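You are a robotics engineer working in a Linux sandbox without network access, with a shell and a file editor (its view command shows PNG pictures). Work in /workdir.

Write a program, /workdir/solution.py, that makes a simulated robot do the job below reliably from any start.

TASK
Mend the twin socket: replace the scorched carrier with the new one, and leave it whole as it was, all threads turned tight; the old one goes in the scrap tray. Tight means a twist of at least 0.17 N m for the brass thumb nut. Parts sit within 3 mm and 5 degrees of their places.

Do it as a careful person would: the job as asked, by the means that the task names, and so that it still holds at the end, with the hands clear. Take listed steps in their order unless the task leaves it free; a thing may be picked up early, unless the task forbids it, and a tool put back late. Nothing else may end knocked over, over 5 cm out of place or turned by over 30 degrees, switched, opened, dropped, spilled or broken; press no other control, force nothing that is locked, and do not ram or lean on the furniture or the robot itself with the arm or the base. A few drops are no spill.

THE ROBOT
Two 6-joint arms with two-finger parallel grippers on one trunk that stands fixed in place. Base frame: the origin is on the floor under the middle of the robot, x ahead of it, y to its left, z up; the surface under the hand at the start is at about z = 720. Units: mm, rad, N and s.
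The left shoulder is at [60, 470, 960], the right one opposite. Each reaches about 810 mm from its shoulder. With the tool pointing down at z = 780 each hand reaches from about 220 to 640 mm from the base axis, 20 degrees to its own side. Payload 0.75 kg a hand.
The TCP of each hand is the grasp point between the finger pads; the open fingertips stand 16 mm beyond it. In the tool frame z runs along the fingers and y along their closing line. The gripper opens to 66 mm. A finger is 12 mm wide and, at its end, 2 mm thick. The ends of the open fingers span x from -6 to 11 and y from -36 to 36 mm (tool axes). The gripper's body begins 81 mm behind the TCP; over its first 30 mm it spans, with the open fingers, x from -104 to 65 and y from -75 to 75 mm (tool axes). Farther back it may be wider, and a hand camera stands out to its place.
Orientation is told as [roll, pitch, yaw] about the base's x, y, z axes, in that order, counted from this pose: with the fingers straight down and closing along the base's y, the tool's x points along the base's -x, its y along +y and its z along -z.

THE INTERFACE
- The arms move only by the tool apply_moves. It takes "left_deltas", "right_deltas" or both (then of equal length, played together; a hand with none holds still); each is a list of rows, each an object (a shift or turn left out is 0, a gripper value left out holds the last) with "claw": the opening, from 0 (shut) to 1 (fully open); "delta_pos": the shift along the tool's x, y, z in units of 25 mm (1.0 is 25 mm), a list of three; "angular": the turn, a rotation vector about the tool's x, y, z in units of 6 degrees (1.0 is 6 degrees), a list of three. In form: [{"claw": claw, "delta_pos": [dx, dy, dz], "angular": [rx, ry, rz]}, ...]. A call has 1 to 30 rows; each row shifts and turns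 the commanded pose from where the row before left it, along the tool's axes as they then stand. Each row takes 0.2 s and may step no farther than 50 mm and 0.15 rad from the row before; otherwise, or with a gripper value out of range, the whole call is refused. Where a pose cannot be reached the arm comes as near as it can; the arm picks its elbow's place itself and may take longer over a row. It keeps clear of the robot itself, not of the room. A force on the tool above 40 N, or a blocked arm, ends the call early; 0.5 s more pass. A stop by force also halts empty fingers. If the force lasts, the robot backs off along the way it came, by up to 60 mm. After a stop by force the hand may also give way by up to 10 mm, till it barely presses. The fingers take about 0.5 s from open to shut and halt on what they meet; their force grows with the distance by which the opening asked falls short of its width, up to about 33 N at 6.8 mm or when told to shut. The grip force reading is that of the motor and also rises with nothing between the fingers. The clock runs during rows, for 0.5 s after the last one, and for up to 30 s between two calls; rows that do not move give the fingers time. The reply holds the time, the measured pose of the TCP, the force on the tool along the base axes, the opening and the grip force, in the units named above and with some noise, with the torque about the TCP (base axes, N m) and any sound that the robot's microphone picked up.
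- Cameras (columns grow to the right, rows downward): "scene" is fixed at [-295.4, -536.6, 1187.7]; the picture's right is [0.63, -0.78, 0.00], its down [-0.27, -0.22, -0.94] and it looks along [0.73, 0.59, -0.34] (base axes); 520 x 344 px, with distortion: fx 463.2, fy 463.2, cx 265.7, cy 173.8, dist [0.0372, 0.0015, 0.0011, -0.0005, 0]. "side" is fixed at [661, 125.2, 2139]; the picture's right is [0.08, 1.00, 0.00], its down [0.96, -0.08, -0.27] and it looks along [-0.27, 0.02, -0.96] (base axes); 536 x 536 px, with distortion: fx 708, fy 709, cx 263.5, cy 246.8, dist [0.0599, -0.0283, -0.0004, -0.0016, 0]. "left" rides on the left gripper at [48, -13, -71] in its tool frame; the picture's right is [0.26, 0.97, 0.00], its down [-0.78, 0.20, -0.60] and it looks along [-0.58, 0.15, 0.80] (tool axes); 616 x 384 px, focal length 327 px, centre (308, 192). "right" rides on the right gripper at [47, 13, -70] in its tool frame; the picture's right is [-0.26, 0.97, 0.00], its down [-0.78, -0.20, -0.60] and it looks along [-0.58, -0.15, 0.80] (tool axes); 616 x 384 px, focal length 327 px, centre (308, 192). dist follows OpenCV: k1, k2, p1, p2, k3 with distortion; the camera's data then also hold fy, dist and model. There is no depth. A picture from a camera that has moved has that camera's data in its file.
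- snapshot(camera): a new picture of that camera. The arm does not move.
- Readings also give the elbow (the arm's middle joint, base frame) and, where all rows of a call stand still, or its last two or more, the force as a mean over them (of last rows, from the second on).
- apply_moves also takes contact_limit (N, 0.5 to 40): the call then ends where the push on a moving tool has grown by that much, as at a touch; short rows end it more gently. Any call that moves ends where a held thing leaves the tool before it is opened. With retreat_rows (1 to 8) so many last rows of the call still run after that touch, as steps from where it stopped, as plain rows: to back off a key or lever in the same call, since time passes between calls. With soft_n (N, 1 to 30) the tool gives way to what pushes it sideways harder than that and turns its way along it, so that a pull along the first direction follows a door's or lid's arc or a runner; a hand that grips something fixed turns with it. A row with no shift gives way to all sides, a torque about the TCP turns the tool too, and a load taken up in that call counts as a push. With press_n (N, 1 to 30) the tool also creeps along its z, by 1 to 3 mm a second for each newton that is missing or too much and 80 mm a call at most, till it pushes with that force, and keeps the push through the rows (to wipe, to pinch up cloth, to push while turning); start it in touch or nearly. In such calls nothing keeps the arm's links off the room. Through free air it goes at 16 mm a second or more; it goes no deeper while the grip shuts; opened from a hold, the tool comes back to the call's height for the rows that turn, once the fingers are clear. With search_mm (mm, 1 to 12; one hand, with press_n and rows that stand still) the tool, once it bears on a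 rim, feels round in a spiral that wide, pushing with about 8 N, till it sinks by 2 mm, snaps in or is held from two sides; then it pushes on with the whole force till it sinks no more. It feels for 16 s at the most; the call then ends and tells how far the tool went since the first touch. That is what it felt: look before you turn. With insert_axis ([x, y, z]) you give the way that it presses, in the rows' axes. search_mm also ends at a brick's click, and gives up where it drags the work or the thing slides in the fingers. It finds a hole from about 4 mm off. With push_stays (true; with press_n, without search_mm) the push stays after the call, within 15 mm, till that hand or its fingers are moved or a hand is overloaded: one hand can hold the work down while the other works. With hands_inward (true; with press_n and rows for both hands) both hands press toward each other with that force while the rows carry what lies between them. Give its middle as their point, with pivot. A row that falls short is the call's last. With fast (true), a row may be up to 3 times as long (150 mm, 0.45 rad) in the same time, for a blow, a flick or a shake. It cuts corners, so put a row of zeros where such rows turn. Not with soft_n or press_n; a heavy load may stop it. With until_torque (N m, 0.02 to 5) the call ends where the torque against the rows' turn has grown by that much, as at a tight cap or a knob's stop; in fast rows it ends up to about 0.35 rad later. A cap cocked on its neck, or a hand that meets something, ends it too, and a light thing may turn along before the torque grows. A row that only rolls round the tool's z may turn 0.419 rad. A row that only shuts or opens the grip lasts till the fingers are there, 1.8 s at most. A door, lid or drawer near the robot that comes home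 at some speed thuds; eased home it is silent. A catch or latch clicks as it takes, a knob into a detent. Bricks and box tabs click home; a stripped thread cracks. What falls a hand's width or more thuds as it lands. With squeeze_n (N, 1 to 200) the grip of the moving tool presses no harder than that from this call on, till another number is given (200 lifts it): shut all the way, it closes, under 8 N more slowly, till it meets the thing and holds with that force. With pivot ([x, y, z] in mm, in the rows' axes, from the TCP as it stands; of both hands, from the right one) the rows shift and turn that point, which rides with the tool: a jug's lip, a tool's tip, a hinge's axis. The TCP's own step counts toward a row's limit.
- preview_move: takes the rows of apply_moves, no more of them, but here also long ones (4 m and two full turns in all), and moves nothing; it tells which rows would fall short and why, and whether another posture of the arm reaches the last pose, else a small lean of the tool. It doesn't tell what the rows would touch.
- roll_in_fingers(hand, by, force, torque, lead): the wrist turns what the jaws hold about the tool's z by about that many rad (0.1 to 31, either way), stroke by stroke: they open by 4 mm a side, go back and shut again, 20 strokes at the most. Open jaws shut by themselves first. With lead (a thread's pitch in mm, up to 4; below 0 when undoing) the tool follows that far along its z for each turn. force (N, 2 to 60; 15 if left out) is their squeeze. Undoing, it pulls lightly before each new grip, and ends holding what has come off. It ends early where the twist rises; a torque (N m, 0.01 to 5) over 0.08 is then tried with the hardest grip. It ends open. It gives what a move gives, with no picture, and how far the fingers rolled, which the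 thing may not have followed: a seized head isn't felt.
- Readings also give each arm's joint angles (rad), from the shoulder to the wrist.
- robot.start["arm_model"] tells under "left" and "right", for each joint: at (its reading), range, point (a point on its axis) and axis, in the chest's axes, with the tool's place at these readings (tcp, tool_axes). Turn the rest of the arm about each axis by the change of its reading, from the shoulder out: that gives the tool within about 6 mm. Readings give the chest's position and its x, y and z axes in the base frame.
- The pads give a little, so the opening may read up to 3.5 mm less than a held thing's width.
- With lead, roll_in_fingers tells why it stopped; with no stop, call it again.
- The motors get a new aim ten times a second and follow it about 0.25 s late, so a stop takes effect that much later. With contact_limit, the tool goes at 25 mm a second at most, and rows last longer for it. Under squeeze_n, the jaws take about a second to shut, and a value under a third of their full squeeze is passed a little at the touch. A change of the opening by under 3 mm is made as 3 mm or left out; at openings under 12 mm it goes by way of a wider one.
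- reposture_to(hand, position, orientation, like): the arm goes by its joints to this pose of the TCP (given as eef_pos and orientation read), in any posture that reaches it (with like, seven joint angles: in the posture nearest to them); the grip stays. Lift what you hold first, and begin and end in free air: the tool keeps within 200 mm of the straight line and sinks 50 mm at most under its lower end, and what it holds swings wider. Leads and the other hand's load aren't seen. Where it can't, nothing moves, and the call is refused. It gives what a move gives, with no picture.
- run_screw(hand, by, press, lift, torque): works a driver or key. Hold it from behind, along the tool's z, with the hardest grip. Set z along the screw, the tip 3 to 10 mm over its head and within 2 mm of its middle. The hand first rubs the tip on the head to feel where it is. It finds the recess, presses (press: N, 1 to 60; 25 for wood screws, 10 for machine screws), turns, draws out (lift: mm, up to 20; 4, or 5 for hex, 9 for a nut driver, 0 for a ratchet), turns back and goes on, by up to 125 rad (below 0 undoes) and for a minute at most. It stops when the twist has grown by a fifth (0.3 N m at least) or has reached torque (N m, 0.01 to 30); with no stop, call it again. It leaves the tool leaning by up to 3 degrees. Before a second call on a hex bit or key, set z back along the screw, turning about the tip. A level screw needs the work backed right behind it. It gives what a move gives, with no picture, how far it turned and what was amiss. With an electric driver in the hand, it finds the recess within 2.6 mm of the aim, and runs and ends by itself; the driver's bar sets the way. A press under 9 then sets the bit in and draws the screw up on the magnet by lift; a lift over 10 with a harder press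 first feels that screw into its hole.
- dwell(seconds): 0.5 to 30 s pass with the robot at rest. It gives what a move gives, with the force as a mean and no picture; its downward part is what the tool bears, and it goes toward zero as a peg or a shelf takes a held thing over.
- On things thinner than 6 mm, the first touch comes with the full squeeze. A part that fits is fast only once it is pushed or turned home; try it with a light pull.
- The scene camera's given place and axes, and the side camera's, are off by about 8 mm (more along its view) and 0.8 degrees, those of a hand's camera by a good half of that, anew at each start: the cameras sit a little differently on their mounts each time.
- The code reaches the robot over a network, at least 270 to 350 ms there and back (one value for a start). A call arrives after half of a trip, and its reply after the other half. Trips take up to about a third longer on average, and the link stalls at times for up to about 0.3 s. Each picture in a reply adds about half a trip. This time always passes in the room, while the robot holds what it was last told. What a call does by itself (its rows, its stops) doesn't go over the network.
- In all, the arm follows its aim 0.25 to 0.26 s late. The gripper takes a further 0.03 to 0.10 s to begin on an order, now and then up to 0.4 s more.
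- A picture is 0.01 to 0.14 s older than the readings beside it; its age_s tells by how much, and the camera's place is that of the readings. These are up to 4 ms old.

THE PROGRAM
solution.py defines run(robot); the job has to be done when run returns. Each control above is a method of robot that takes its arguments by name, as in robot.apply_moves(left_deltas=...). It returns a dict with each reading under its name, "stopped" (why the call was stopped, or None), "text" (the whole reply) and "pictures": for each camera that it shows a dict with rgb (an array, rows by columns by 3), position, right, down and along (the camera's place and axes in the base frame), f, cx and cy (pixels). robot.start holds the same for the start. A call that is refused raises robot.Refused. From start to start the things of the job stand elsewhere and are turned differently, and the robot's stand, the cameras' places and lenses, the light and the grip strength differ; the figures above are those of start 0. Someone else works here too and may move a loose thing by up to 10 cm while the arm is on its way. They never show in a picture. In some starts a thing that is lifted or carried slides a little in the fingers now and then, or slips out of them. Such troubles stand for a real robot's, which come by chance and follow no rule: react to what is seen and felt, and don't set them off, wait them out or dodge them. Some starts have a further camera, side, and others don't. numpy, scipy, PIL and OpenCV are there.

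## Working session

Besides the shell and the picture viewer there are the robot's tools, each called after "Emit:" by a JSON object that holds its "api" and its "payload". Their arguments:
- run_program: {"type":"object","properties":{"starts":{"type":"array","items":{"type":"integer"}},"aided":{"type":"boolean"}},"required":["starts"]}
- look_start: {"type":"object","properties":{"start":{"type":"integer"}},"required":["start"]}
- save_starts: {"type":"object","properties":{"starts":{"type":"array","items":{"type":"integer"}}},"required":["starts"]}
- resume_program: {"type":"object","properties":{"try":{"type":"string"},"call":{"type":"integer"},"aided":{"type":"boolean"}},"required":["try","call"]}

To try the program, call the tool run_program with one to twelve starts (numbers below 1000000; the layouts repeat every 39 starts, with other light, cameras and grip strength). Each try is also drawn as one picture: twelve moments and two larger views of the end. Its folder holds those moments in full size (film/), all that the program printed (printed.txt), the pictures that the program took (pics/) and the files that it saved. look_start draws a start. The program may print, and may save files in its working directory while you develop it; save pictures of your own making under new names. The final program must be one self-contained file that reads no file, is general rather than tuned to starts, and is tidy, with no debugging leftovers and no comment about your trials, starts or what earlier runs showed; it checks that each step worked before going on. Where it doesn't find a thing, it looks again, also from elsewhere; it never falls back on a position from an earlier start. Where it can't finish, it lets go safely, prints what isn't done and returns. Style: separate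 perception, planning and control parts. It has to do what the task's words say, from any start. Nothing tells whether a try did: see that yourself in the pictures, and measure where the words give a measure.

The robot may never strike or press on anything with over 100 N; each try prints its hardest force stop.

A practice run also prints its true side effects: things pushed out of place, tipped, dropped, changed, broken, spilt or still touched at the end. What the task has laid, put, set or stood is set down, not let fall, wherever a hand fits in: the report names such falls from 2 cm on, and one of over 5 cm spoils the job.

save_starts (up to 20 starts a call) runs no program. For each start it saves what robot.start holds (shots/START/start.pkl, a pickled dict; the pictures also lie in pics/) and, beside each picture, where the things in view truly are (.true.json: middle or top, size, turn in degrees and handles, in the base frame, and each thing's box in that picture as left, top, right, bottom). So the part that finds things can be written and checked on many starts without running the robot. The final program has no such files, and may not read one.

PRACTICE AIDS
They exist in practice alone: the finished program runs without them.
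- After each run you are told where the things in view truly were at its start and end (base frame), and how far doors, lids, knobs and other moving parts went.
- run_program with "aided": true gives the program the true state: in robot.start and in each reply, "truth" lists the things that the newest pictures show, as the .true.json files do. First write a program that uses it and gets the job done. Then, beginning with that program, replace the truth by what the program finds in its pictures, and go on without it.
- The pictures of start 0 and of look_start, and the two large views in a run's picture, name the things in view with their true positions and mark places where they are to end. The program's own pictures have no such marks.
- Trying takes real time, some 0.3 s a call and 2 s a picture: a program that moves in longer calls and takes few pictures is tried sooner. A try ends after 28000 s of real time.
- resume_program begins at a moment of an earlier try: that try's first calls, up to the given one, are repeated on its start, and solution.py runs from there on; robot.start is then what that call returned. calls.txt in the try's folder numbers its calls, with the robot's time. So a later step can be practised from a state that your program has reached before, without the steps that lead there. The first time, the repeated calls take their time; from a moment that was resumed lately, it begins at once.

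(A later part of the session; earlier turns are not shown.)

```bash
cd /workdir; cat src/p3_planning.py; cat dev/exp2.py; cat dev/hooks.py; cat tools/mk.sh tools/build.sh
```

```text
# ======================================================================================
# Planning
# ======================================================================================

FINGERTIP = 17.
LONGEST_REACH, NUT_REACH = 594., 582.
OUT_OF_REACH = 1e3


def rolled(T, angle):
    """The tool pose T after the last joint has turned on by the angle."""
    return T @ level((0, 0, 0), -angle)


def at_height(T, height):
    return shifted(T, UP * (height - T[2, 3]))


class Kinematics:
    """The six moving joints of an arm, in terms of the poses that the robot reads."""
    JOINTS = [0, 1, 3, 4, 5, 6]

    def __init__(self, start, side):
        model, chest = start['arm_model'][side], pose(start['chest position'], nearest_turn(np.array(start['chest axes']).T))
        self.zero = np.array(model['at'])[self.JOINTS]
        self.points = apply(chest, model['point'])[self.JOINTS]
        self.axes = unit(np.array(model['axis']) @ chest[:3, :3].T)[self.JOINTS]
        self.tool = chest @ pose(model['tcp'], nearest_turn(np.array(model['tool_axes']).T))
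        self.shoulder, elbow, wrist = self.points[[1, 2, 4]]
        self.length, self.hand_length = norm(elbow - self.shoulder) + norm(wrist - elbow), norm(self.tool[:3, 3] - wrist)

    def forward(self, joints):
        """The tool's pose, and how it follows each joint."""
        T, points, axes = np.eye(4), [], []
        for point, axis, angle in zip(self.points, self.axes, joints - self.zero):
            points.append(apply(T, point))
            axes.append(T[:3, :3] @ axis)
            R = turn(axis * angle)
            T = T @ pose(point - R @ point, R)
        T = T @ self.tool
        return T, np.c_[np.cross(axes, T[:3, 3] - points), axes].T

    def solve(self, T, joints):
        """The joint angles for the pose T that are next to the given ones."""
        weights = np.repeat([1., 200.], 3)
        for _ in range(50):
            reached, J = self.forward(joints)
            miss, J = gap(reached, T) * weights, J * weights[:, None]
            if np.abs(miss).max() < 1e-3:
                break
            step = np.linalg.solve(J.T @ J + np.eye(6), J.T @ miss)
            joints = joints + step / max(1, np.abs(step).max() / .3)
        return joints

    def wrist(self, T):
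        """The way from the shoulder to the wrist."""
        return T[..., :3, 3] - self.hand_length * T[..., :3, 2] - self.shoulder

    def reach(self, joints):
        """How far out the wrist is."""
        return norm(self.wrist(self.forward(joints)[0])[:2])

    def posture(self, T):
        """The wrist's distance from the shoulder, its bend and the hand's roll, for one pose or many."""
        wrist, fingers, closing = self.wrist(T), T[..., :3, 2], T[..., :3, 1]
        slope = np.arccos(np.minimum(norm(wrist) / self.length, 1)) - np.arcsin(unit(wrist)[..., 2])
        forearm = unit(wrist * [1, 1, 0]) * np.cos(slope)[..., None] - UP * np.sin(slope)[..., None]
        hinge = np.cross(forearm, fingers)
        bend = np.arctan2((hinge * unit(np.cross(UP, wrist))).sum(-1), (forearm * fingers).sum(-1))
        return norm(wrist), bend, np.arctan2((np.cross(closing, hinge) * fingers).sum(-1), (hinge * closing).sum(-1))

    def within_reach(self, T):
        wrist = self.wrist(T)
        return shifted(T, -unit(wrist) * max(0, norm(wrist) - LONGEST_REACH - 5))

    def path(self, A, B, step):
        """Poses along the straight way from A to B that keep the hand's roll within its range."""
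        first, last = self.posture(A)[2], self.posture(B)[2]
        way = gap(rolled(A, -first), rolled(B, -last))
        count = int(np.ceil(max(norm(way[:3]) / step, norm(way[3:]) / .09, abs(last - first) / .11, 1)))
        shares = np.arange(1, count + 1) / count
        if count > 1:
            shares = np.r_[.35 / count, shares[:-1], 1 - .3 / count, 1]
        return [self.within_reach(rolled(stepped(rolled(A, -first), way * share), first + (last - first) * share))
                for share in shares]


def grasps(part):
    """The tool's possible poses in the part's frame, and what their leans cost."""
    poses, costs = [], []
    for yaw, lean in itertools.product(part.turns, part.leans):
        R = turn(UP * yaw) @ FINGERS_DOWN @ turn(Y * lean)
        poses.append(pose(UP * (part.tip_height + 6) - R[:, 2] * (FINGERTIP - 6), R))
        costs.append((lean / (.35 if lean > 0 else .2)) ** 2)
    return np.array(poses), np.array(costs)


def hand_points(opening):
    """Points on the fingers, the gripper's body and the camera."""
    finger = np.vstack(FINGER_PIECES + [[(12, 13, -10), (-11, 13, -10)]]) + Y * opening / 2
    body = list(itertools.product((-104, -62, -20, 22, 65), (-75, -38, 0, 38, 75), (-81,)))
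    return np.vstack([finger, finger * [1, -1, 1], body, [(48, 0, -52), (72, 0, -66)]])


class Planner:
    """Chooses arms, grasps, places to put things down, and heights to travel at."""

    def __init__(self, scene, arms):
        self.scene, self.arms = scene, arms
        self.unfit = np.ones(TableMap.POINTS.shape[:2], np.float32)

    def map_table(self, views):
        """Notes what is bare table: the seen, plain stretch between the things that stand on it."""
        table = TableMap(views, TABLE + 3)
        corners = np.vstack([part.corners(part.T)[:, :2] for part in self.scene.standing()])
        corners = np.r_[corners, np.c_[np.full(len(corners), corners[:, 0].min()), corners[:, 1]]]
        cells = np.round((corners - TableMap.POINTS[0, 0]) / TableMap.CELL).astype(np.int32)
        between = cv2.fillConvexPoly(np.zeros(self.unfit.shape, np.uint8), cv2.convexHull(cells[:, ::-1].copy()), 1)
        beyond = cv2.distanceTransform(1 - between, cv2.DIST_L2, 3) * TableMap.CELL
        clutter = cv2.blur(table.kinds[..., STRANGE], (3, 3)) > .5
        self.unfit = np.maximum(np.maximum(clutter, .3 * ~table.seen), np.clip(beyond / 80, 0, 1)).astype(np.float32)

    def avoid(self, part, T):
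        self.unfit[TableMap.covered(part, T, 5)] = 1

    def strain(self, arm, tools, part, apart=()):
        """What it costs to have the tool at each of these poses, working on the part among the others."""
        distance, bend, roll = arm.kinematics.posture(arm.eye.as_read(tools))
        cost = (np.maximum(distance - 520, 0) / 30) ** 2 + (np.maximum(.7 - bend, 0) / .2) ** 2 + .05 * roll ** 2
        barred = (distance > LONGEST_REACH - 5) | (bend < .15) | (bend > 2.1) | (np.abs(roll) > 2.8)
        points = hand_points(part.opening) @ np.swapaxes(tools[..., :3, :3], -1, -2) + tools[..., None, :3, 3]
        for other in self.scene.standing():
            if other not in apart:
                local = np.abs(apply(inverse(other.T), points))
                cost = cost + 30 * (local < [other.size[0] / 2 + 8, other.size[1] / 2 + 8, other.height + 8]).all(-1).any(-1)
        return cost + OUT_OF_REACH * barred

    def grasp(self, part, goals=(), onto=None, arms=None, source=True):
        """The cheapest cost, arm and grasp for taking the part and setting it at one of the goals."""
        poses, leaning = grasps(part)
        options = []
        for arm in arms or self.arms:
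            cost = leaning.copy()
            if source:
                cost += self.strain(arm, part.T @ poses, part, [part.root])
            if len(goals):
                cost += self.strain(arm, np.array(goals)[:, None] @ poses, part, [part.root, onto.root]).min(0)
            options.append((cost.min(), arm, poses[cost.argmin()]))
        return min(options, key=lambda option: option[0])

    def seat(self, arm, part, onto, seats):
        """Of equal seats for a held part, the one that suits the arm best."""
        tools = onto.T @ np.array(seats) @ inverse(part.local)
        return seats[self.strain(arm, tools, part, [onto.root]).argmin()]

    def parking(self, arm, part, taker=None, worth=OUT_OF_REACH):
        """A free place on the table for a held part; worth is what it may cost to have it in the taker's reach."""
        crowded = np.zeros_like(self.unfit)
        for other in self.scene.standing():
            crowded[TableMap.covered(other, other.T, 10)] = 1
        places, costs = [], []
        for turned in np.radians(np.arange(-180, 180, 30)):
            yaw, cost = yaw_of(part.T) + turned, .1 * turned ** 2
            for grid, margin, weight in ((self.unfit, 12, 60), (self.unfit, 30, 8), (crowded, 15, 400), (crowded, 45, 15)):
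                size = np.array(part.size[:2]) + 2 * margin
                stamp = TableMap.stamp(size, yaw, norm(size) / 2)
                cost = cost + weight * cv2.filter2D(grid, -1, stamp / stamp.sum(), borderType=cv2.BORDER_REPLICATE)
            cost = (cost + norm(TableMap.POINTS - part.T[:2, 3]) / 250 + TableMap.POINTS[..., 0] / 200)[::4, ::4].ravel()
            for cell in np.argsort(cost)[:500]:
                places.append(level(np.r_[TableMap.POINTS[::4, ::4].reshape(-1, 2)[cell], TABLE], yaw))
                costs.append(cost[cell])
        places = np.array(places)
        costs = np.array(costs) + self.strain(arm, places @ inverse(part.local), part)
        if taker is not None:
            poses, leaning = grasps(part)
            costs += np.min([self.strain(taker, places @ grasp, part) + lean for grasp, lean in zip(poses, leaning)], axis=0).clip(0, worth)
        if costs.min() >= OUT_OF_REACH:
            raise DeadEnd(f'there is no place to put the {part.name} down')
        return places[costs.argmin()]

    def travel_height(self, arm, goal):
        """The tool's lowest height that takes the fingers and their load over all on the way."""
        here, load = arm.T, arm.held
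        way = here[:3, 3] + np.linspace(0, 1, 30)[:, None] * (goal[:3, 3] - here[:3, 3])
        radius, below, top = 55., FINGERTIP + 12, TABLE + 15
        if load is not None:
            radius = max(radius, norm(np.array(load.size[:2])) / 2 + 15)
            below = max(here[2, 3] - load.corners(load.T)[:, 2].min(), FINGERTIP)
        for other in self.scene.standing():
            outside = np.abs(apply(inverse(other.T), way)[:, :2]) - np.array(other.size[:2]) / 2
            if norm(np.maximum(outside, 0)).min() < radius:
                top = max(top, other.T[2, 3] + other.height)
        return top + 10 + below

    def nut_arm(self, nut, shift=np.zeros(3)):
        """The arm that is nearest to a nut's stud, and its wrist's distance when it works there."""
        tool = shifted(self.scene.block.T @ nut.seat @ pose(UP * 45, FINGERS_DOWN), shift)
        return min(((arm, norm(arm.kinematics.wrist(arm.eye.as_read(tool)))) for arm in self.arms), key=lambda pair: pair[1])

    def socket_shift(self):
        """The shortest slide of the socket that brings both nuts well within reach."""
        block = self.scene.block
        taken = self.unfit >= 1
        for other in self.scene.standing():
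            taken |= TableMap.covered(other, other.T, 10)
        taken &= ~TableMap.covered(block, block.T, 22)

        def cost(shift):
            short = max(self.nut_arm(nut, shift)[1] for nut in self.scene.nuts) - (NUT_REACH - 8)
            return norm(shift) + 20 * max(short, 0) + .3 * taken[TableMap.covered(block, shifted(block.T, shift), 5)].sum()
        return min((turn(UP * yaw) @ X * length for yaw in np.radians(range(90, 271, 15)) for length in range(10, 130, 8)), key=cost)

    @staticmethod
    def viewpoint(arm, point, height):
        """A tool pose at that height from which the camera looks at the point."""
        way = (point - arm.kinematics.shoulder) * [1, 1, 0]
        position = arm.kinematics.shoulder * [1, 1, 0] + unit(way) * np.clip(norm(way) - 45, 170, 500) + UP * height
        return level(position, np.arctan2(way[1], way[0])) @ pose(rotation=FINGERS_DOWN)

from hooks import *
def go(M, robot):
    UP = M.UP
    def aim(self, arm, onto, seat):
        part = arm.held; blind = part is self.scene.cover
        if blind:
            aside = onto.T[:3, 1] * 85 * np.sign(onto.T[:3, 1] @ (arm.kinematics.shoulder - onto.T[:3, 3]))
            arm.line(M.shifted(onto.T @ seat @ M.inverse(part.local), aside + UP * (part.depth + 8)))
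        for look in range(3):
            view = self.observe(arm, onto)
            if onto.parent is not None:
                self.scene.measure(view, onto, M.spread(.6, .2, .2, 1))
            goal = onto.T @ seat @ M.inverse(part.local)
            above = arm.poised(M.shifted(goal, UP * part.depth), 4)
            miss = M.gap(arm.T, above)
            if blind: arm.line(M.shifted(above, UP * 4), 12.)
            arm.goto(above, yaw=.008)
            if blind or M.norm(miss * [1, 1, .2, 30, 30, 30]) < 2.5: break
        return goal
    def insert(self, arm, onto, seats):
        part = arm.held
        seat = self.planner.seat(arm, part, onto, seats)
        self.go(arm, M.shifted(onto.T @ seat @ M.inverse(part.local), UP * (part.depth + 15)))
        offs = [(2, 0), (-2, 0), (0, 2), (-1.5, -1.5), (0, 0), (0, 0), (0, 0)]
        if part is self.scene.bars[1] or part is self.scene.nuts[1]: offs = [(0, -2), (0, 0), (0, 0), (0, 0)]
        def rel(): return M.offset(onto.T @ seat, part.T) * [1, 1, 1, 57, 57, 57]
        for i, nudge in enumerate(offs):
            goal = aim(self, arm, onto, M.shifted(seat, np.r_[nudge, 0]))
            tr('SEARCH', part.name, nudge, 'from', rel())
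            arm.dip(7.5)
            tr('SEARCH   dip', rel(), state(arm)[-40:])
            for k in range(2):
                if rel()[2] < part.depth - 2.5: break
                arm.stir(goal)
                tr('SEARCH  stir', rel(), state(arm)[-40:], truth(part)[:32], truth(onto.root)[:28])
            if rel()[2] < part.depth - 2.5:
                arm.lower(M.at_height(arm.T, goal[2, 3]), beyond=3)
                tr('SEARCH lower', rel(), state(arm)[-40:], truth(part)[:32])
                if rel()[2] > 3:
                    arm.stir(goal); arm.lower(M.at_height(arm.T, goal[2, 3]), beyond=3)
                    tr('SEARCH lower2', rel(), state(arm)[-40:], truth(part)[:32])
            left = rel()[2]
            self.scene.loosen(onto.root, M.spread(1, 0, 0, .5))
            if left < 3 and nudge == (0, 0):
                part.parent, part.local = onto, seat
                self.let_go(arm)
                return seat
            arm.rise(part.depth + 5 - left, step=4., free=False)
        raise M.Trouble(f'the {part.name} did not go in')
    M.Handler.insert = insert
    def screw_on(self, nut):
        self.fit(nut, self.scene.block, [nut.seat @ M.level(UP * M.THREAD_LENGTH, yaw) for yaw in nut.turns])
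    M.Job.screw_on = screw_on
    init = M.Job.steps
    def steps(self):
        for a in self.arms: a.lag.learned *= [0, 1, 0, 0, 0, 0]
        return init(self)
    M.Job.steps = steps
    resume(M, robot, '016_start12/ck05', last=12)
"""Development hooks: trace, overlays, checkpoints."""
import sys, pickle, time, functools, traceback, importlib.util
import numpy as np, cv2
np.set_printoptions(precision=1, suppress=True, linewidth=220)
def load(path):
    spec = importlib.util.spec_from_file_location('mend', path); M = importlib.util.module_from_spec(spec)
    sys.modules['mend'] = M; spec.loader.exec_module(M); return M
class S: n = 0; depth = 0; link = None; view = None; pic = 0; job = None; fits = []; step = 0; t0 = time.time(); first = 0
NAMES = {'socket': 'socket block', 'cover': 'socket cover', 'thumb nut': 'brass thumb nut'}
def tr(*a):
    t = S.link.readings['time_s'] if S.link else 0
    with open('trace.txt', 'a') as f: print('%4d %6.1f' % (S.n, t), ' ' * S.depth, *a, file=f)
def truth(part):
    ts = [t for t in S.link.readings.get('truth', []) if t['name'] == NAMES.get(part.name, part.name) and 'centre' in t]
    if not ts or part.root.local is None: return ''
    T = part.T; c = T[:3, 3] + T[:3, 2] * (37 if part.name == 'socket' else part.size[2] / 2)
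    t = min(ts, key=lambda t: np.linalg.norm(c - t['centre']))
    dy = (np.degrees(np.arctan2(T[1, 0], T[0, 0])) - t['yaw'] + 90) % 180 - 90
    return 'TRUE %s y%d t%d err %s %.1f' % ([int(v) for v in t['centre']], t['yaw'], t['tilt'], c - t['centre'], dy)
def fmt(a):
    if isinstance(a, np.ndarray): return str(a[:3, 3] if a.shape == (4, 4) else a) if a.size <= 16 else '..'
    if isinstance(a, (float, np.floating)): return '%.2f' % a
    if isinstance(a, (list, tuple)): return '[..]' if len(a) > 3 else '(' + ','.join(map(fmt, a)) + ')'
    return getattr(a, 'side', None) or getattr(a, 'name', None) or (str(a) if isinstance(a, (int, str, bool, np.bool_, type(None))) else type(a).__name__)
def state(arm):
    r = arm.reading
    return '%s at %s q7 %.2f F %s Mz %.2f w %.1f' % (arm.side[0], arm.T[:3, 3], r('joint angles')[6], np.array(r('ft_force')), r('moment')[2], arm.width)
def flush():
    if S.view is None: return
    v = S.view; im = cv2.resize(v.rgb.astype(np.uint8), None, fx=1.5, fy=1.5, interpolation=cv2.INTER_CUBIC); lab = v.label
    for name, f in S.fits:
        lab += ' %s %.2f' % (name[:9], f.share)
        if not f.count: continue
        for uv, h in zip(v.project(f.outline.points @ f.T[:3, :3].T + f.T[:3, 3]), f.hit):
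            x, y = ((uv + .5) * 1.5).astype(int); im[max(y, 0):max(y + 2, 0), max(x, 0):max(x + 2, 0)] = (0, 200, 255) if h > .4 else (255, 0, 255)
    cv2.putText(im, lab[:90], (4, 566), 0, .6, (255, 255, 0), 2)
    cv2.imwrite('v%03d.jpg' % v.index, im[..., ::-1], [1, 88])
def install(M):
    call0 = M.Link.call
    def call(self, control, **k):
        S.link = self; r = call0(self, control, **k); S.n += 1
        with open('log.pkl', 'ab') as f: pickle.dump((S.n, control, k, {a: b for a, b in r.items() if a != 'pictures'}), f)
        if r.get('stopped'): tr('STOP', r['stopped'])
        for l in r['text'].split('\n'):
            if 'sound' in l or 'heard' in l: tr('SOUND', l)
        return r
    M.Link.call = call
    M.Link.__getstate__ = lambda self: {'readings': None}
    look0 = M.Arm.look
    def look(self):
        flush(); v = look0(self); S.pic += 1; v.index = S.pic; v.label = '%d c%d' % (S.pic, S.n); S.view = v; S.fits = []
        tr('look', S.pic, state(self))
        with open('views.pkl', 'ab') as f: pickle.dump((S.pic, S.n, self.side, {k: x for k, x in S.link.readings.items() if k != 'pictures'}, v.stated, v.focal, v.rgb.astype(np.uint8), pickle.dumps(S.job)), f)
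        return v
    M.Arm.look = look
    locate0 = M.locate
    def locate(view, *a, **k):
        f = locate0(view, *a, **k); S.last = f; S.lastview = view; return f
    M.locate = locate
    def seeing(name):
        f0 = getattr(M.Scene, name)
        def f(self, view, part, *a, **k):
            before = part.local; S.last = None; t = time.time()
            ok = f0(self, view, part, *a, **k)
            fit = S.last
            if fit is not None and name != 'search' and S.lastview is S.view: S.fits.append((part.name, fit)); flush()
            d = '' if before is None or part.local is None else np.array(M.offset(before, part.local) * [1, 1, 1, 57.3, 57.3, 57.3])
            eye = getattr(view, 'eye', None)
            e = 'eye %s' % (M.gap(np.eye(4), eye.local) * [1, 1, 1, 57.3, 57.3, 57.3]) if name == 'track' else 'local %s' % (M.gap(np.eye(4), part.local)[:3]) if part.local is not None else ''
            tr(name, part.name, 'ok' if ok else 'FAIL', '%.2f/%d' % (fit.share, fit.count) if fit else '', 'd', d, e, truth(part))
            return ok
        setattr(M.Scene, name, f)
    for n in ('track', 'measure', 'search'): seeing(n)
    def traced(cls, name, after=None, enter=True):
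        f0 = getattr(cls, name)
        @functools.wraps(f0)
        def f(self, *a, **k):
            n0 = S.n
            if enter: tr('>' + name, *map(fmt, a))
            S.depth += 1
            try: r = f0(self, *a, **k)
            finally: S.depth -= 1
            if after: after(self, a, k, r, S.n - n0)
            return r
        setattr(cls, name, f)
    for cls in (M.Handler, M.Job):
        for n, v in list(vars(cls).items()):
            if callable(v) and not isinstance(v, staticmethod) and not n.startswith('_') and n not in ('steps', 'holder', 'observe', 'check_load', 'carry_out', 'go', 'keep_level_with', 'shut_on', 'take'): traced(cls, n)
    def held(arm): return truth(arm.held) if arm.held is not None else ''
    traced(M.Arm, 'settle', lambda s, a, k, r, n: n and tr('settle', n, 'left', M.gap(s.T, a[0]) * [1, 1, 1, 1e3, 1e3, 1e3]), False)
    traced(M.Arm, 'lower', lambda s, a, k, r, n: tr('lower', n, 'left', -M.gap(s.T, a[0]) * [1, 1, 1, 1e3, 1e3, 1e3], state(s), held(s)), False)
    traced(M.Arm, 'travel', lambda s, a, k, r, n: tr('travel', n, 'h %.0f' % a[1], 'left', M.gap(s.T, a[0])[:3], 'posture', np.array(s.kinematics.posture(s.read)), state(s)), False)
    traced(M.Arm, 'grip', lambda s, a, k, r, n: tr('grip', a[0], state(s)), False)
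    traced(M.Arm, 'rise', lambda s, a, k, r, n: tr('rise %.0f' % a[0], state(s), held(s)), False)
    traced(M.Arm, 'roll', lambda s, a, k, r, n: tr('roll', state(s), *[truth(x)[:28] for x in S.job.scene.nuts + [S.job.scene.block]]), False)
    for n in ('grasp', 'parking', 'socket_shift'): traced(M.Planner, n, lambda s, a, k, r, c, n=n: tr('plan', n, fmt(r), 'lean %.0f' % np.degrees(np.arccos(-r[2][2, 2])) if n == 'grasp' else ''), False)
    init0 = M.Job.__init__
    def init(self, robot):
        init0(self, robot); S.job = self; S.link = self.link
    M.Job.__init__ = init
    carry0 = M.Job.carry_out
    def carry(self, step):
        pickle.dump((self, S.n, S.step, S.pic), open('ck%02d.pkl' % S.step, 'wb'))
        tr('=== STEP', S.step, 'call', S.n, 'real %.0f cpu %.0f' % (time.time() - S.t0, time.process_time())); S.step += 1
        return carry0(self, step)
    M.Job.carry_out = carry
    T0 = M.Trouble.__init__
    def tinit(self, *a): T0(self, *a); tr('!!! TROUBLE', *a)
    M.Trouble.__init__ = tinit
def restore(robot, path):
    job, S.n, S.step, S.pic = pickle.load(open('/workdir/runs/' + path + '.pkl', 'rb'))
    job.link.robot, job.link.readings = robot, robot.start; S.job, S.link = job, job.link
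    return job
def resume(M, robot, path, last=None):
    job = restore(robot, path); first = S.step; steps0 = M.Job.steps
    M.Job.steps = lambda self: steps0(self)[first:last]
    cls = M.Job
    def once(robot): M.Job = cls; return job
    M.Job = once
    try: M.run(robot)
    finally: M.Job = cls; flush()
#!/bin/bash
# mk.sh [body]  : builds, freezes a version, writes the dev wrapper as solution.py
cd /workdir; tools/build.sh || exit 1
v=build/mend_$(date +%d%H%M%S).py; cp build/mend.py $v
body=${1:-"M.run(robot)"}
cat > solution.py <<P
import sys; sys.path.insert(0, '/workdir/dev')
from hooks import *
M = load('/workdir/$v'); install(M)
def run(robot):
    $body
    flush(); print('calls', S.n, 'pics', S.pic, 'real %.0f cpu %.0f' % (time.time() - S.t0, time.process_time()))
P
#!/bin/bash
cd /workdir
python3 - <<'P'
import glob
open('build/mend.py','w').write('\n\n'.join(open(f).read().rstrip('\n')+'\n' for f in sorted(glob.glob('src/p*.py'))))
P
python3 -c "import sys;sys.path.insert(0,'build');import mend"
```

```bash
cd /workdir; cat src/p1_tracker.py
```

```text
# ======================================================================================
# Perception: fitting the outline of a model to a hand camera's picture
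# ======================================================================================

# Colour channels; a shape names the one in which it is brighter than its surroundings.
# Metal may glare or look black, so on it any change of colour or brightness is an edge.
RED, WHITE, YELLOW, DARK, METAL, LIGHT = range(6)
CHANNELS = np.array([[1, -1, 0], [0, 0, .6], [.25, .5, -.75], [-.2, -.2, -.2], [.17, .33, -.5], [.2, .2, .2]], np.float32)

# Corners of convex pieces that cover one finger, with y counted from its pad.
FINGER_PIECES = [
    [(7.6, 0, 17.2), (7.6, 2.2, 17.2), (-2.3, 0, 16.4), (18.5, 24.3, -36), (-20.7, 5, -36), (-20, 24, -36), (15, 5, -36)],
    [(24, 0, -47), (24, 22, -47), (15, 32, -45), (-20, 32, -45), (-20, 3, -45), (20, 0, -55), (20, 30, -55)]]


class View:
    """A picture of a hand camera."""

    def __init__(self, picture):
        self.rgb = np.asarray(picture['rgb'], np.float32)
        self.rows, self.columns = self.rgb.shape[:2]
        self.focal = picture['f']
        self.centre = np.array([picture['cx'], picture['cy']])
        axes = np.array([picture['right'], picture['down'], picture['along']], float).T
        self.stated = pose(picture['position'], nearest_turn(axes))
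        self.planes = cv2.GaussianBlur(self.rgb, (0, 0), .7) @ CHANNELS.T
        self.blind = np.zeros((self.rows, self.columns), bool)
        self.eye = self.tool_read = None
        self.gradients = {}

    @property
    def camera(self):
        """The camera's pose in the base frame, as far as it is known now."""
        return self.eye.true(self.tool_read) @ inverse(self.eye.mount)

    def project(self, points):
        return points[..., :2] / np.maximum(points[..., 2:], 5.) * self.focal + self.centre

    def pixel(self, uv):
        return (np.clip(uv[..., 1] + .5, 0, self.rows - 1).astype(int),
                np.clip(uv[..., 0] + .5, 0, self.columns - 1).astype(int))

    def sees(self, uv, margin=3):
        inside = (uv > margin).all(-1) & (uv < np.array([self.columns, self.rows]) - 1 - margin).all(-1)
        return inside & ~self.blind[self.pixel(uv)]

    def mask(self, corners):
        """Leaves out what lies behind a convex body, given by its corners in the camera's frame."""
        hull = cv2.convexHull(np.round(self.project(corners)).astype(np.int32))
        covered = cv2.fillConvexPoly(np.zeros(self.blind.shape, np.uint8), hull, 1)
        self.blind |= cv2.dilate(covered, np.ones((7, 7), np.uint8)) > 0

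    def gradient(self, blur):
        if blur not in self.gradients:
            planes = [cv2.GaussianBlur(plane, (0, 0), blur) for plane in cv2.split(self.planes)]
            slopes = [[cv2.Sobel(plane, -1, 1, 0), cv2.Sobel(plane, -1, 0, 1)] for plane in planes]
            self.gradients[blur] = (np.array(slopes).transpose(0, 2, 3, 1) * (blur / 8)).astype(np.float16)
        return self.gradients[blur]


class Shape:
    """A piece of a model.

    edges(eye) gives rows of point, tangent and outward direction as seen from the eye;
    hides(points, eye) tells which points it covers. A shape that is 'sunk' into the one
    listed before it is not covered by that one.
    """
    channel, weight, step, solid, sunk = None, 1., 3., False, False

    def __init__(self, at=(0, 0, 0), **fields):
        self.at = at if np.shape(at) == (4, 4) else pose(at)
        self.__dict__.update(fields)

    def segment(self, a, b, out):
        a, b = np.asarray(a, float), np.asarray(b, float)
        count = max(2, int(norm(b - a) / self.step))
        points = a + (b - a) * ((np.arange(count) + .5) / count)[:, None]
        return np.c_[points, np.tile(np.r_[unit(b - a), out], (count, 1))]

    def circle(self, height=0.):
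        count = max(10, int(2 * np.pi * abs(self.radius) / self.step))
        angles = (np.arange(count) + .5) * 2 * np.pi / count
        out = np.c_[np.cos(angles), np.sin(angles), 0 * angles]
        return np.c_[out * self.radius + UP * height, np.cross(UP, out), out]


class Line(Shape):
    def edges(self, eye):
        return self.segment(self.a, self.b, self.out)


class Ring(Shape):
    """A round spot; with a radius below 0, a round gap in its channel."""

    def edges(self, eye):
        return self.circle()


class Box(Shape):
    """Stands on its origin. Its edges are rounded, the upright ones by 'corner' more."""
    solid, rounding, corner = True, 0., 0.

    def edges(self, eye):
        middle = UP * self.size[2] / 2
        half, eye = np.array(self.size) / 2 - self.rounding, eye - middle
        rows = [np.zeros((0, 9))]
        for a, sb, sc in itertools.product(range(3), (-1, 1), (-1, 1)):
            along, b, c = np.eye(3)[a], np.eye(3)[a - 2] * sb, np.eye(3)[a - 1] * sc
            extra = self.corner * (a == 2)
            point = (b + c) * (half - extra)
            facing = sum((eye - point) @ side > 0 for side in (b, c))
            if facing == 1 or (facing == 2 and self.channel == METAL and a != 2):
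                out = unit(np.cross(along, eye - point) if facing == 1 else b + c)
                out *= np.sign(out @ (b + c))
                point = middle + point + out * (self.rounding + extra)
                reach = along * (half[a] - .7 - self.corner + extra)
                rows.append(self.segment(point - reach, point + reach, out))
        return np.vstack(rows)

    def hides(self, points, eye):
        half = np.array(self.size) / 2 - (.35 * self.rounding + .25)
        rays, points = eye - points + 1e-9, points - UP * self.size[2] / 2
        a, b = (-half - points) / rays, (half - points) / rays
        return np.maximum(np.minimum(a, b).max(1), 0) < np.minimum(np.maximum(a, b).min(1), 1)


class Cylinder(Shape):
    """Stands on its origin."""
    solid = True

    def edges(self, eye):
        foot, top = self.circle(), self.circle(self.height)
        near = foot[:, 6:] @ eye > self.radius
        rows = [top, foot[near]]
        if norm(eye[:2]) > 1.2 * self.radius:
            for side in (-1, 1):
                out = turn(UP * side * np.arccos(self.radius / norm(eye[:2]))) @ unit(eye * [1, 1, 0])
                rows.append(self.segment(out * self.radius, out * self.radius + UP * self.height, out))
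        return np.vstack(rows)

    def hides(self, points, eye):
        rays = eye - points + 1e-9
        a, b = (.2 - points[:, 2]) / rays[:, 2], (self.height - .2 - points[:, 2]) / rays[:, 2]
        first, last = np.maximum(np.minimum(a, b), 0), np.minimum(np.maximum(a, b), 1)
        closest = np.clip(-(points * rays)[:, :2].sum(1) / norm(rays[:, :2]) ** 2, first, last)
        return (first < last) & (norm((points + rays * closest[:, None])[:, :2]) < self.radius - .2)


def moved(shapes, T):
    return [type(shape)(**{**shape.__dict__, 'at': T @ shape.at}) for shape in shapes]


def contrast(channel, fall):
    """How much of an edge each point has; fall(channel) tells how a channel falls off outward there."""
    own, metal = fall(channel), channel == METAL
    return np.where(metal, np.hypot(own, .4 * fall(np.full_like(channel, LIGHT))), own) if metal.any() else own


class Outline:
    """The edge points of a model that the camera sees. T and the blockers are in the camera's frame."""

    def __init__(self, view, model, T, blockers=(), margin=3):
        eye, rows = inverse(T)[:3, 3], [np.zeros((0, 13))]
        body = -1
        for index, shape in enumerate(model):
            body = body if shape.sunk else index
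            if shape.channel is not None:
                edges, R = shape.edges(apply(inverse(shape.at), eye)), shape.at[:3, :3]
                rows.append(np.c_[apply(shape.at, edges[:, :3]), edges[:, 3:6] @ R.T, edges[:, 6:] @ R.T,
                                  np.tile([shape.channel, shape.weight, index, body], (len(edges), 1))])
        rows = np.vstack(rows)
        keep = (apply(T, rows[:, :3])[:, 2] > 15) & view.sees(view.project(apply(T, rows[:, :3])), margin)
        for index, shape in enumerate(list(model) + moved(blockers, inverse(T))):
            if shape.solid:
                local = inverse(shape.at)
                keep &= ~shape.hides(apply(local, rows[:, :3]), apply(local, eye)) | (rows[:, 11:] == index).any(1)
        rows = rows[keep]
        self.points, self.channel, self.weight = rows[:, :3], rows[:, 9].astype(int), rows[:, 10]
        self.shape = rows[:, 11].astype(int)
        self.uv = view.project(apply(T, self.points))
        self.along = unit(view.project(apply(T, self.points + .1 * rows[:, 3:6])) - self.uv)
        normal = self.along[:, ::-1] * [-1, 1]
        outward = view.project(apply(T, self.points + .1 * rows[:, 6:9])) - self.uv
        self.normal = normal * np.sign((outward * normal).sum(1, keepdims=True) + 1e-12)

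    def peaks(self, view, reach):
        """The offsets along each normal at which the picture has a fitting edge, and how clear each is."""
        steps = np.arange(-reach - 1.5, reach + 2.)
        uv = (self.uv + np.array([-1.2, 0, 1.2])[:, None, None] * self.along)[:, :, None] + self.normal[:, None] * steps[:, None]

        def fall(channel):
            index = [uv[..., 1], uv[..., 0], np.broadcast_to(channel[:, None], uv.shape[:3])]
            return -np.diff(map_coordinates(view.planes, index, order=1, mode='nearest').mean(0)).T

        drop = contrast(self.channel, fall).T
        a, b, c = drop[:, :-2], drop[:, 1:-1], drop[:, 2:]
        at = steps[1:-2] + .5 + np.clip(.5 * (a - c) / np.minimum(a - 2 * b + c, -1e-6), -.5, .5)
        seen = view.sees(self.uv[:, None] + self.normal[:, None] * at[..., None], 1)
        strength = np.where((b > a) & (b >= c) & (b > 0) & seen, b, 0)
        best = np.argsort(-strength, axis=1)[:, :3]
        at, strength = np.take_along_axis(at, best, 1), np.take_along_axis(strength, best, 1)
        return at, strength ** 2 / (strength ** 2 + 2.5 ** 2) * np.sqrt(strength / (strength[:, :1] + 1e-6))


class Fit:
    """A model's pose T in the camera, fitted to the picture's edges from a first guess.

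    share is the part of the outline that lies on edges. info and pull are the curvature and
    the slope, at T, of the log likelihood that the picture gives.
    """

    def __init__(self, view, model, T, prior, doubt, blockers=(), swell=.6):
        self.T, self.share, self.count, self.score = T, 0., 0, -np.inf
        known = np.zeros((8, 8))
        known[:6, :6], known[6:, 6:] = np.linalg.inv(doubt), np.eye(2) / swell ** 2
        bloom = np.zeros(2)
        for scale in (5, 3, 1.8, 1.2, .9):
            outline = Outline(view, model, T, blockers)
            if len(outline.points) < 8:
                return
            at, clear = outline.peaks(view, int(2.5 * scale + 2))
            blooms = np.c_[np.array([0, 1, 0, -1, 0, 1])[outline.channel], np.isin(outline.channel, (YELLOW, METAL))]
            weight = outline.weight / (4 * scale ** 2)
            for _ in range(3):
                points = apply(T, outline.points)
                miss = at - (((view.project(points) - outline.uv) * outline.normal).sum(1) + blooms @ bloom)[:, None]
                match = clear * np.exp(-.5 * (miss / scale) ** 2)
                match /= match.sum(1, keepdims=True) + .15
                across = outline.normal * view.focal / points[:, 2:]
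                slope = np.c_[across, -(across * points[:, :2]).sum(1) / points[:, 2]] @ T[:3, :3]
                J = np.c_[slope, np.cross(outline.points, slope), blooms]
                H = (J.T * match.sum(1) * weight) @ J + known
                step = np.linalg.solve(H, J.T @ ((match * miss).sum(1) * weight) - known @ np.r_[offset(prior, T), bloom])
                T, bloom = nudged(T, step[:6]), bloom + step[6:]
        self.T, self.outline, self.count = T, outline, len(outline.points)
        self.hit = (clear * np.exp(-.5 * (miss / 1.2) ** 2)).max(1)
        self.share = np.average(self.hit, weights=outline.weight)
        self.pull = known[:6, :6] @ offset(prior, T)
        self.doubt = np.linalg.inv(H)[:6, :6]
        self.info = np.linalg.inv(self.doubt) - known[:6, :6]
        self.score = (self.hit - .25) @ outline.weight - .5 * offset(prior, T) @ self.pull

    @property
    def good(self):
        return self.count >= 15 and self.share >= .5


def guesses(view, model, prior, doubt, blockers):
    """A few distinct poses near the prior whose outlines lie well on the picture's edges."""
    outline = Outline(view, model, prior, blockers, margin=-60)
    if len(outline.points) < 8:
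        return []
    random = np.random.default_rng(0)
    some = random.permutation(len(outline.points))[:160]
    points, normal, root = outline.points[some], outline.normal[some], np.linalg.cholesky(doubt)

    def projected(samples):
        steps = samples @ root.T
        turned = np.einsum('kij,nj->kni', Rotation.from_rotvec(steps[:, 3:]).as_matrix(), points)
        return view.project(apply(prior, turned + steps[:, None, :3]))

    samples = random.normal(size=(2500, 6)) * random.uniform(.3, 1.4, (2500, 1))
    for blur, jitter in ((6, .3), (4, .18), (2.5, .1), (2.5, 0)):
        uv = projected(samples)
        slopes, pixels = view.gradient(blur), view.pixel(uv)
        edge = np.maximum(contrast(outline.channel[some], lambda channel: -(slopes[(channel, *pixels)] * normal).sum(-1)), 0)
        rating = ((edge / (edge + 6) - .12) * view.sees(uv, 1)) @ outline.weight[some] - .15 * (samples ** 2).sum(1)
        samples = samples[np.argsort(-rating)[:40]]
        if jitter:
            noise = random.normal(size=(800, 6)) * jitter * random.uniform(.2, 1, (800, 1))
            samples = np.r_[samples, np.repeat(samples, 20, 0) + noise]
    uv, chosen = projected(samples), []
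    for index in range(len(samples)):
        if all(np.abs(((uv[index] - uv[other]) * normal).sum(1)).mean() > 2.5 for other in chosen):
            chosen.append(index)
    return [nudged(prior, root @ samples[index]) for index in chosen[:3]]


def locate(view, model, prior, doubt, blockers=(), **options):
    """The best fit of a model near its prior pose in the camera; doubt is in the model's axes."""
    starts = [prior] + guesses(view, model, prior, doubt, blockers)
    return max((Fit(view, model, T, prior, doubt, blockers, **options) for T in starts), key=lambda fit: fit.score)
```

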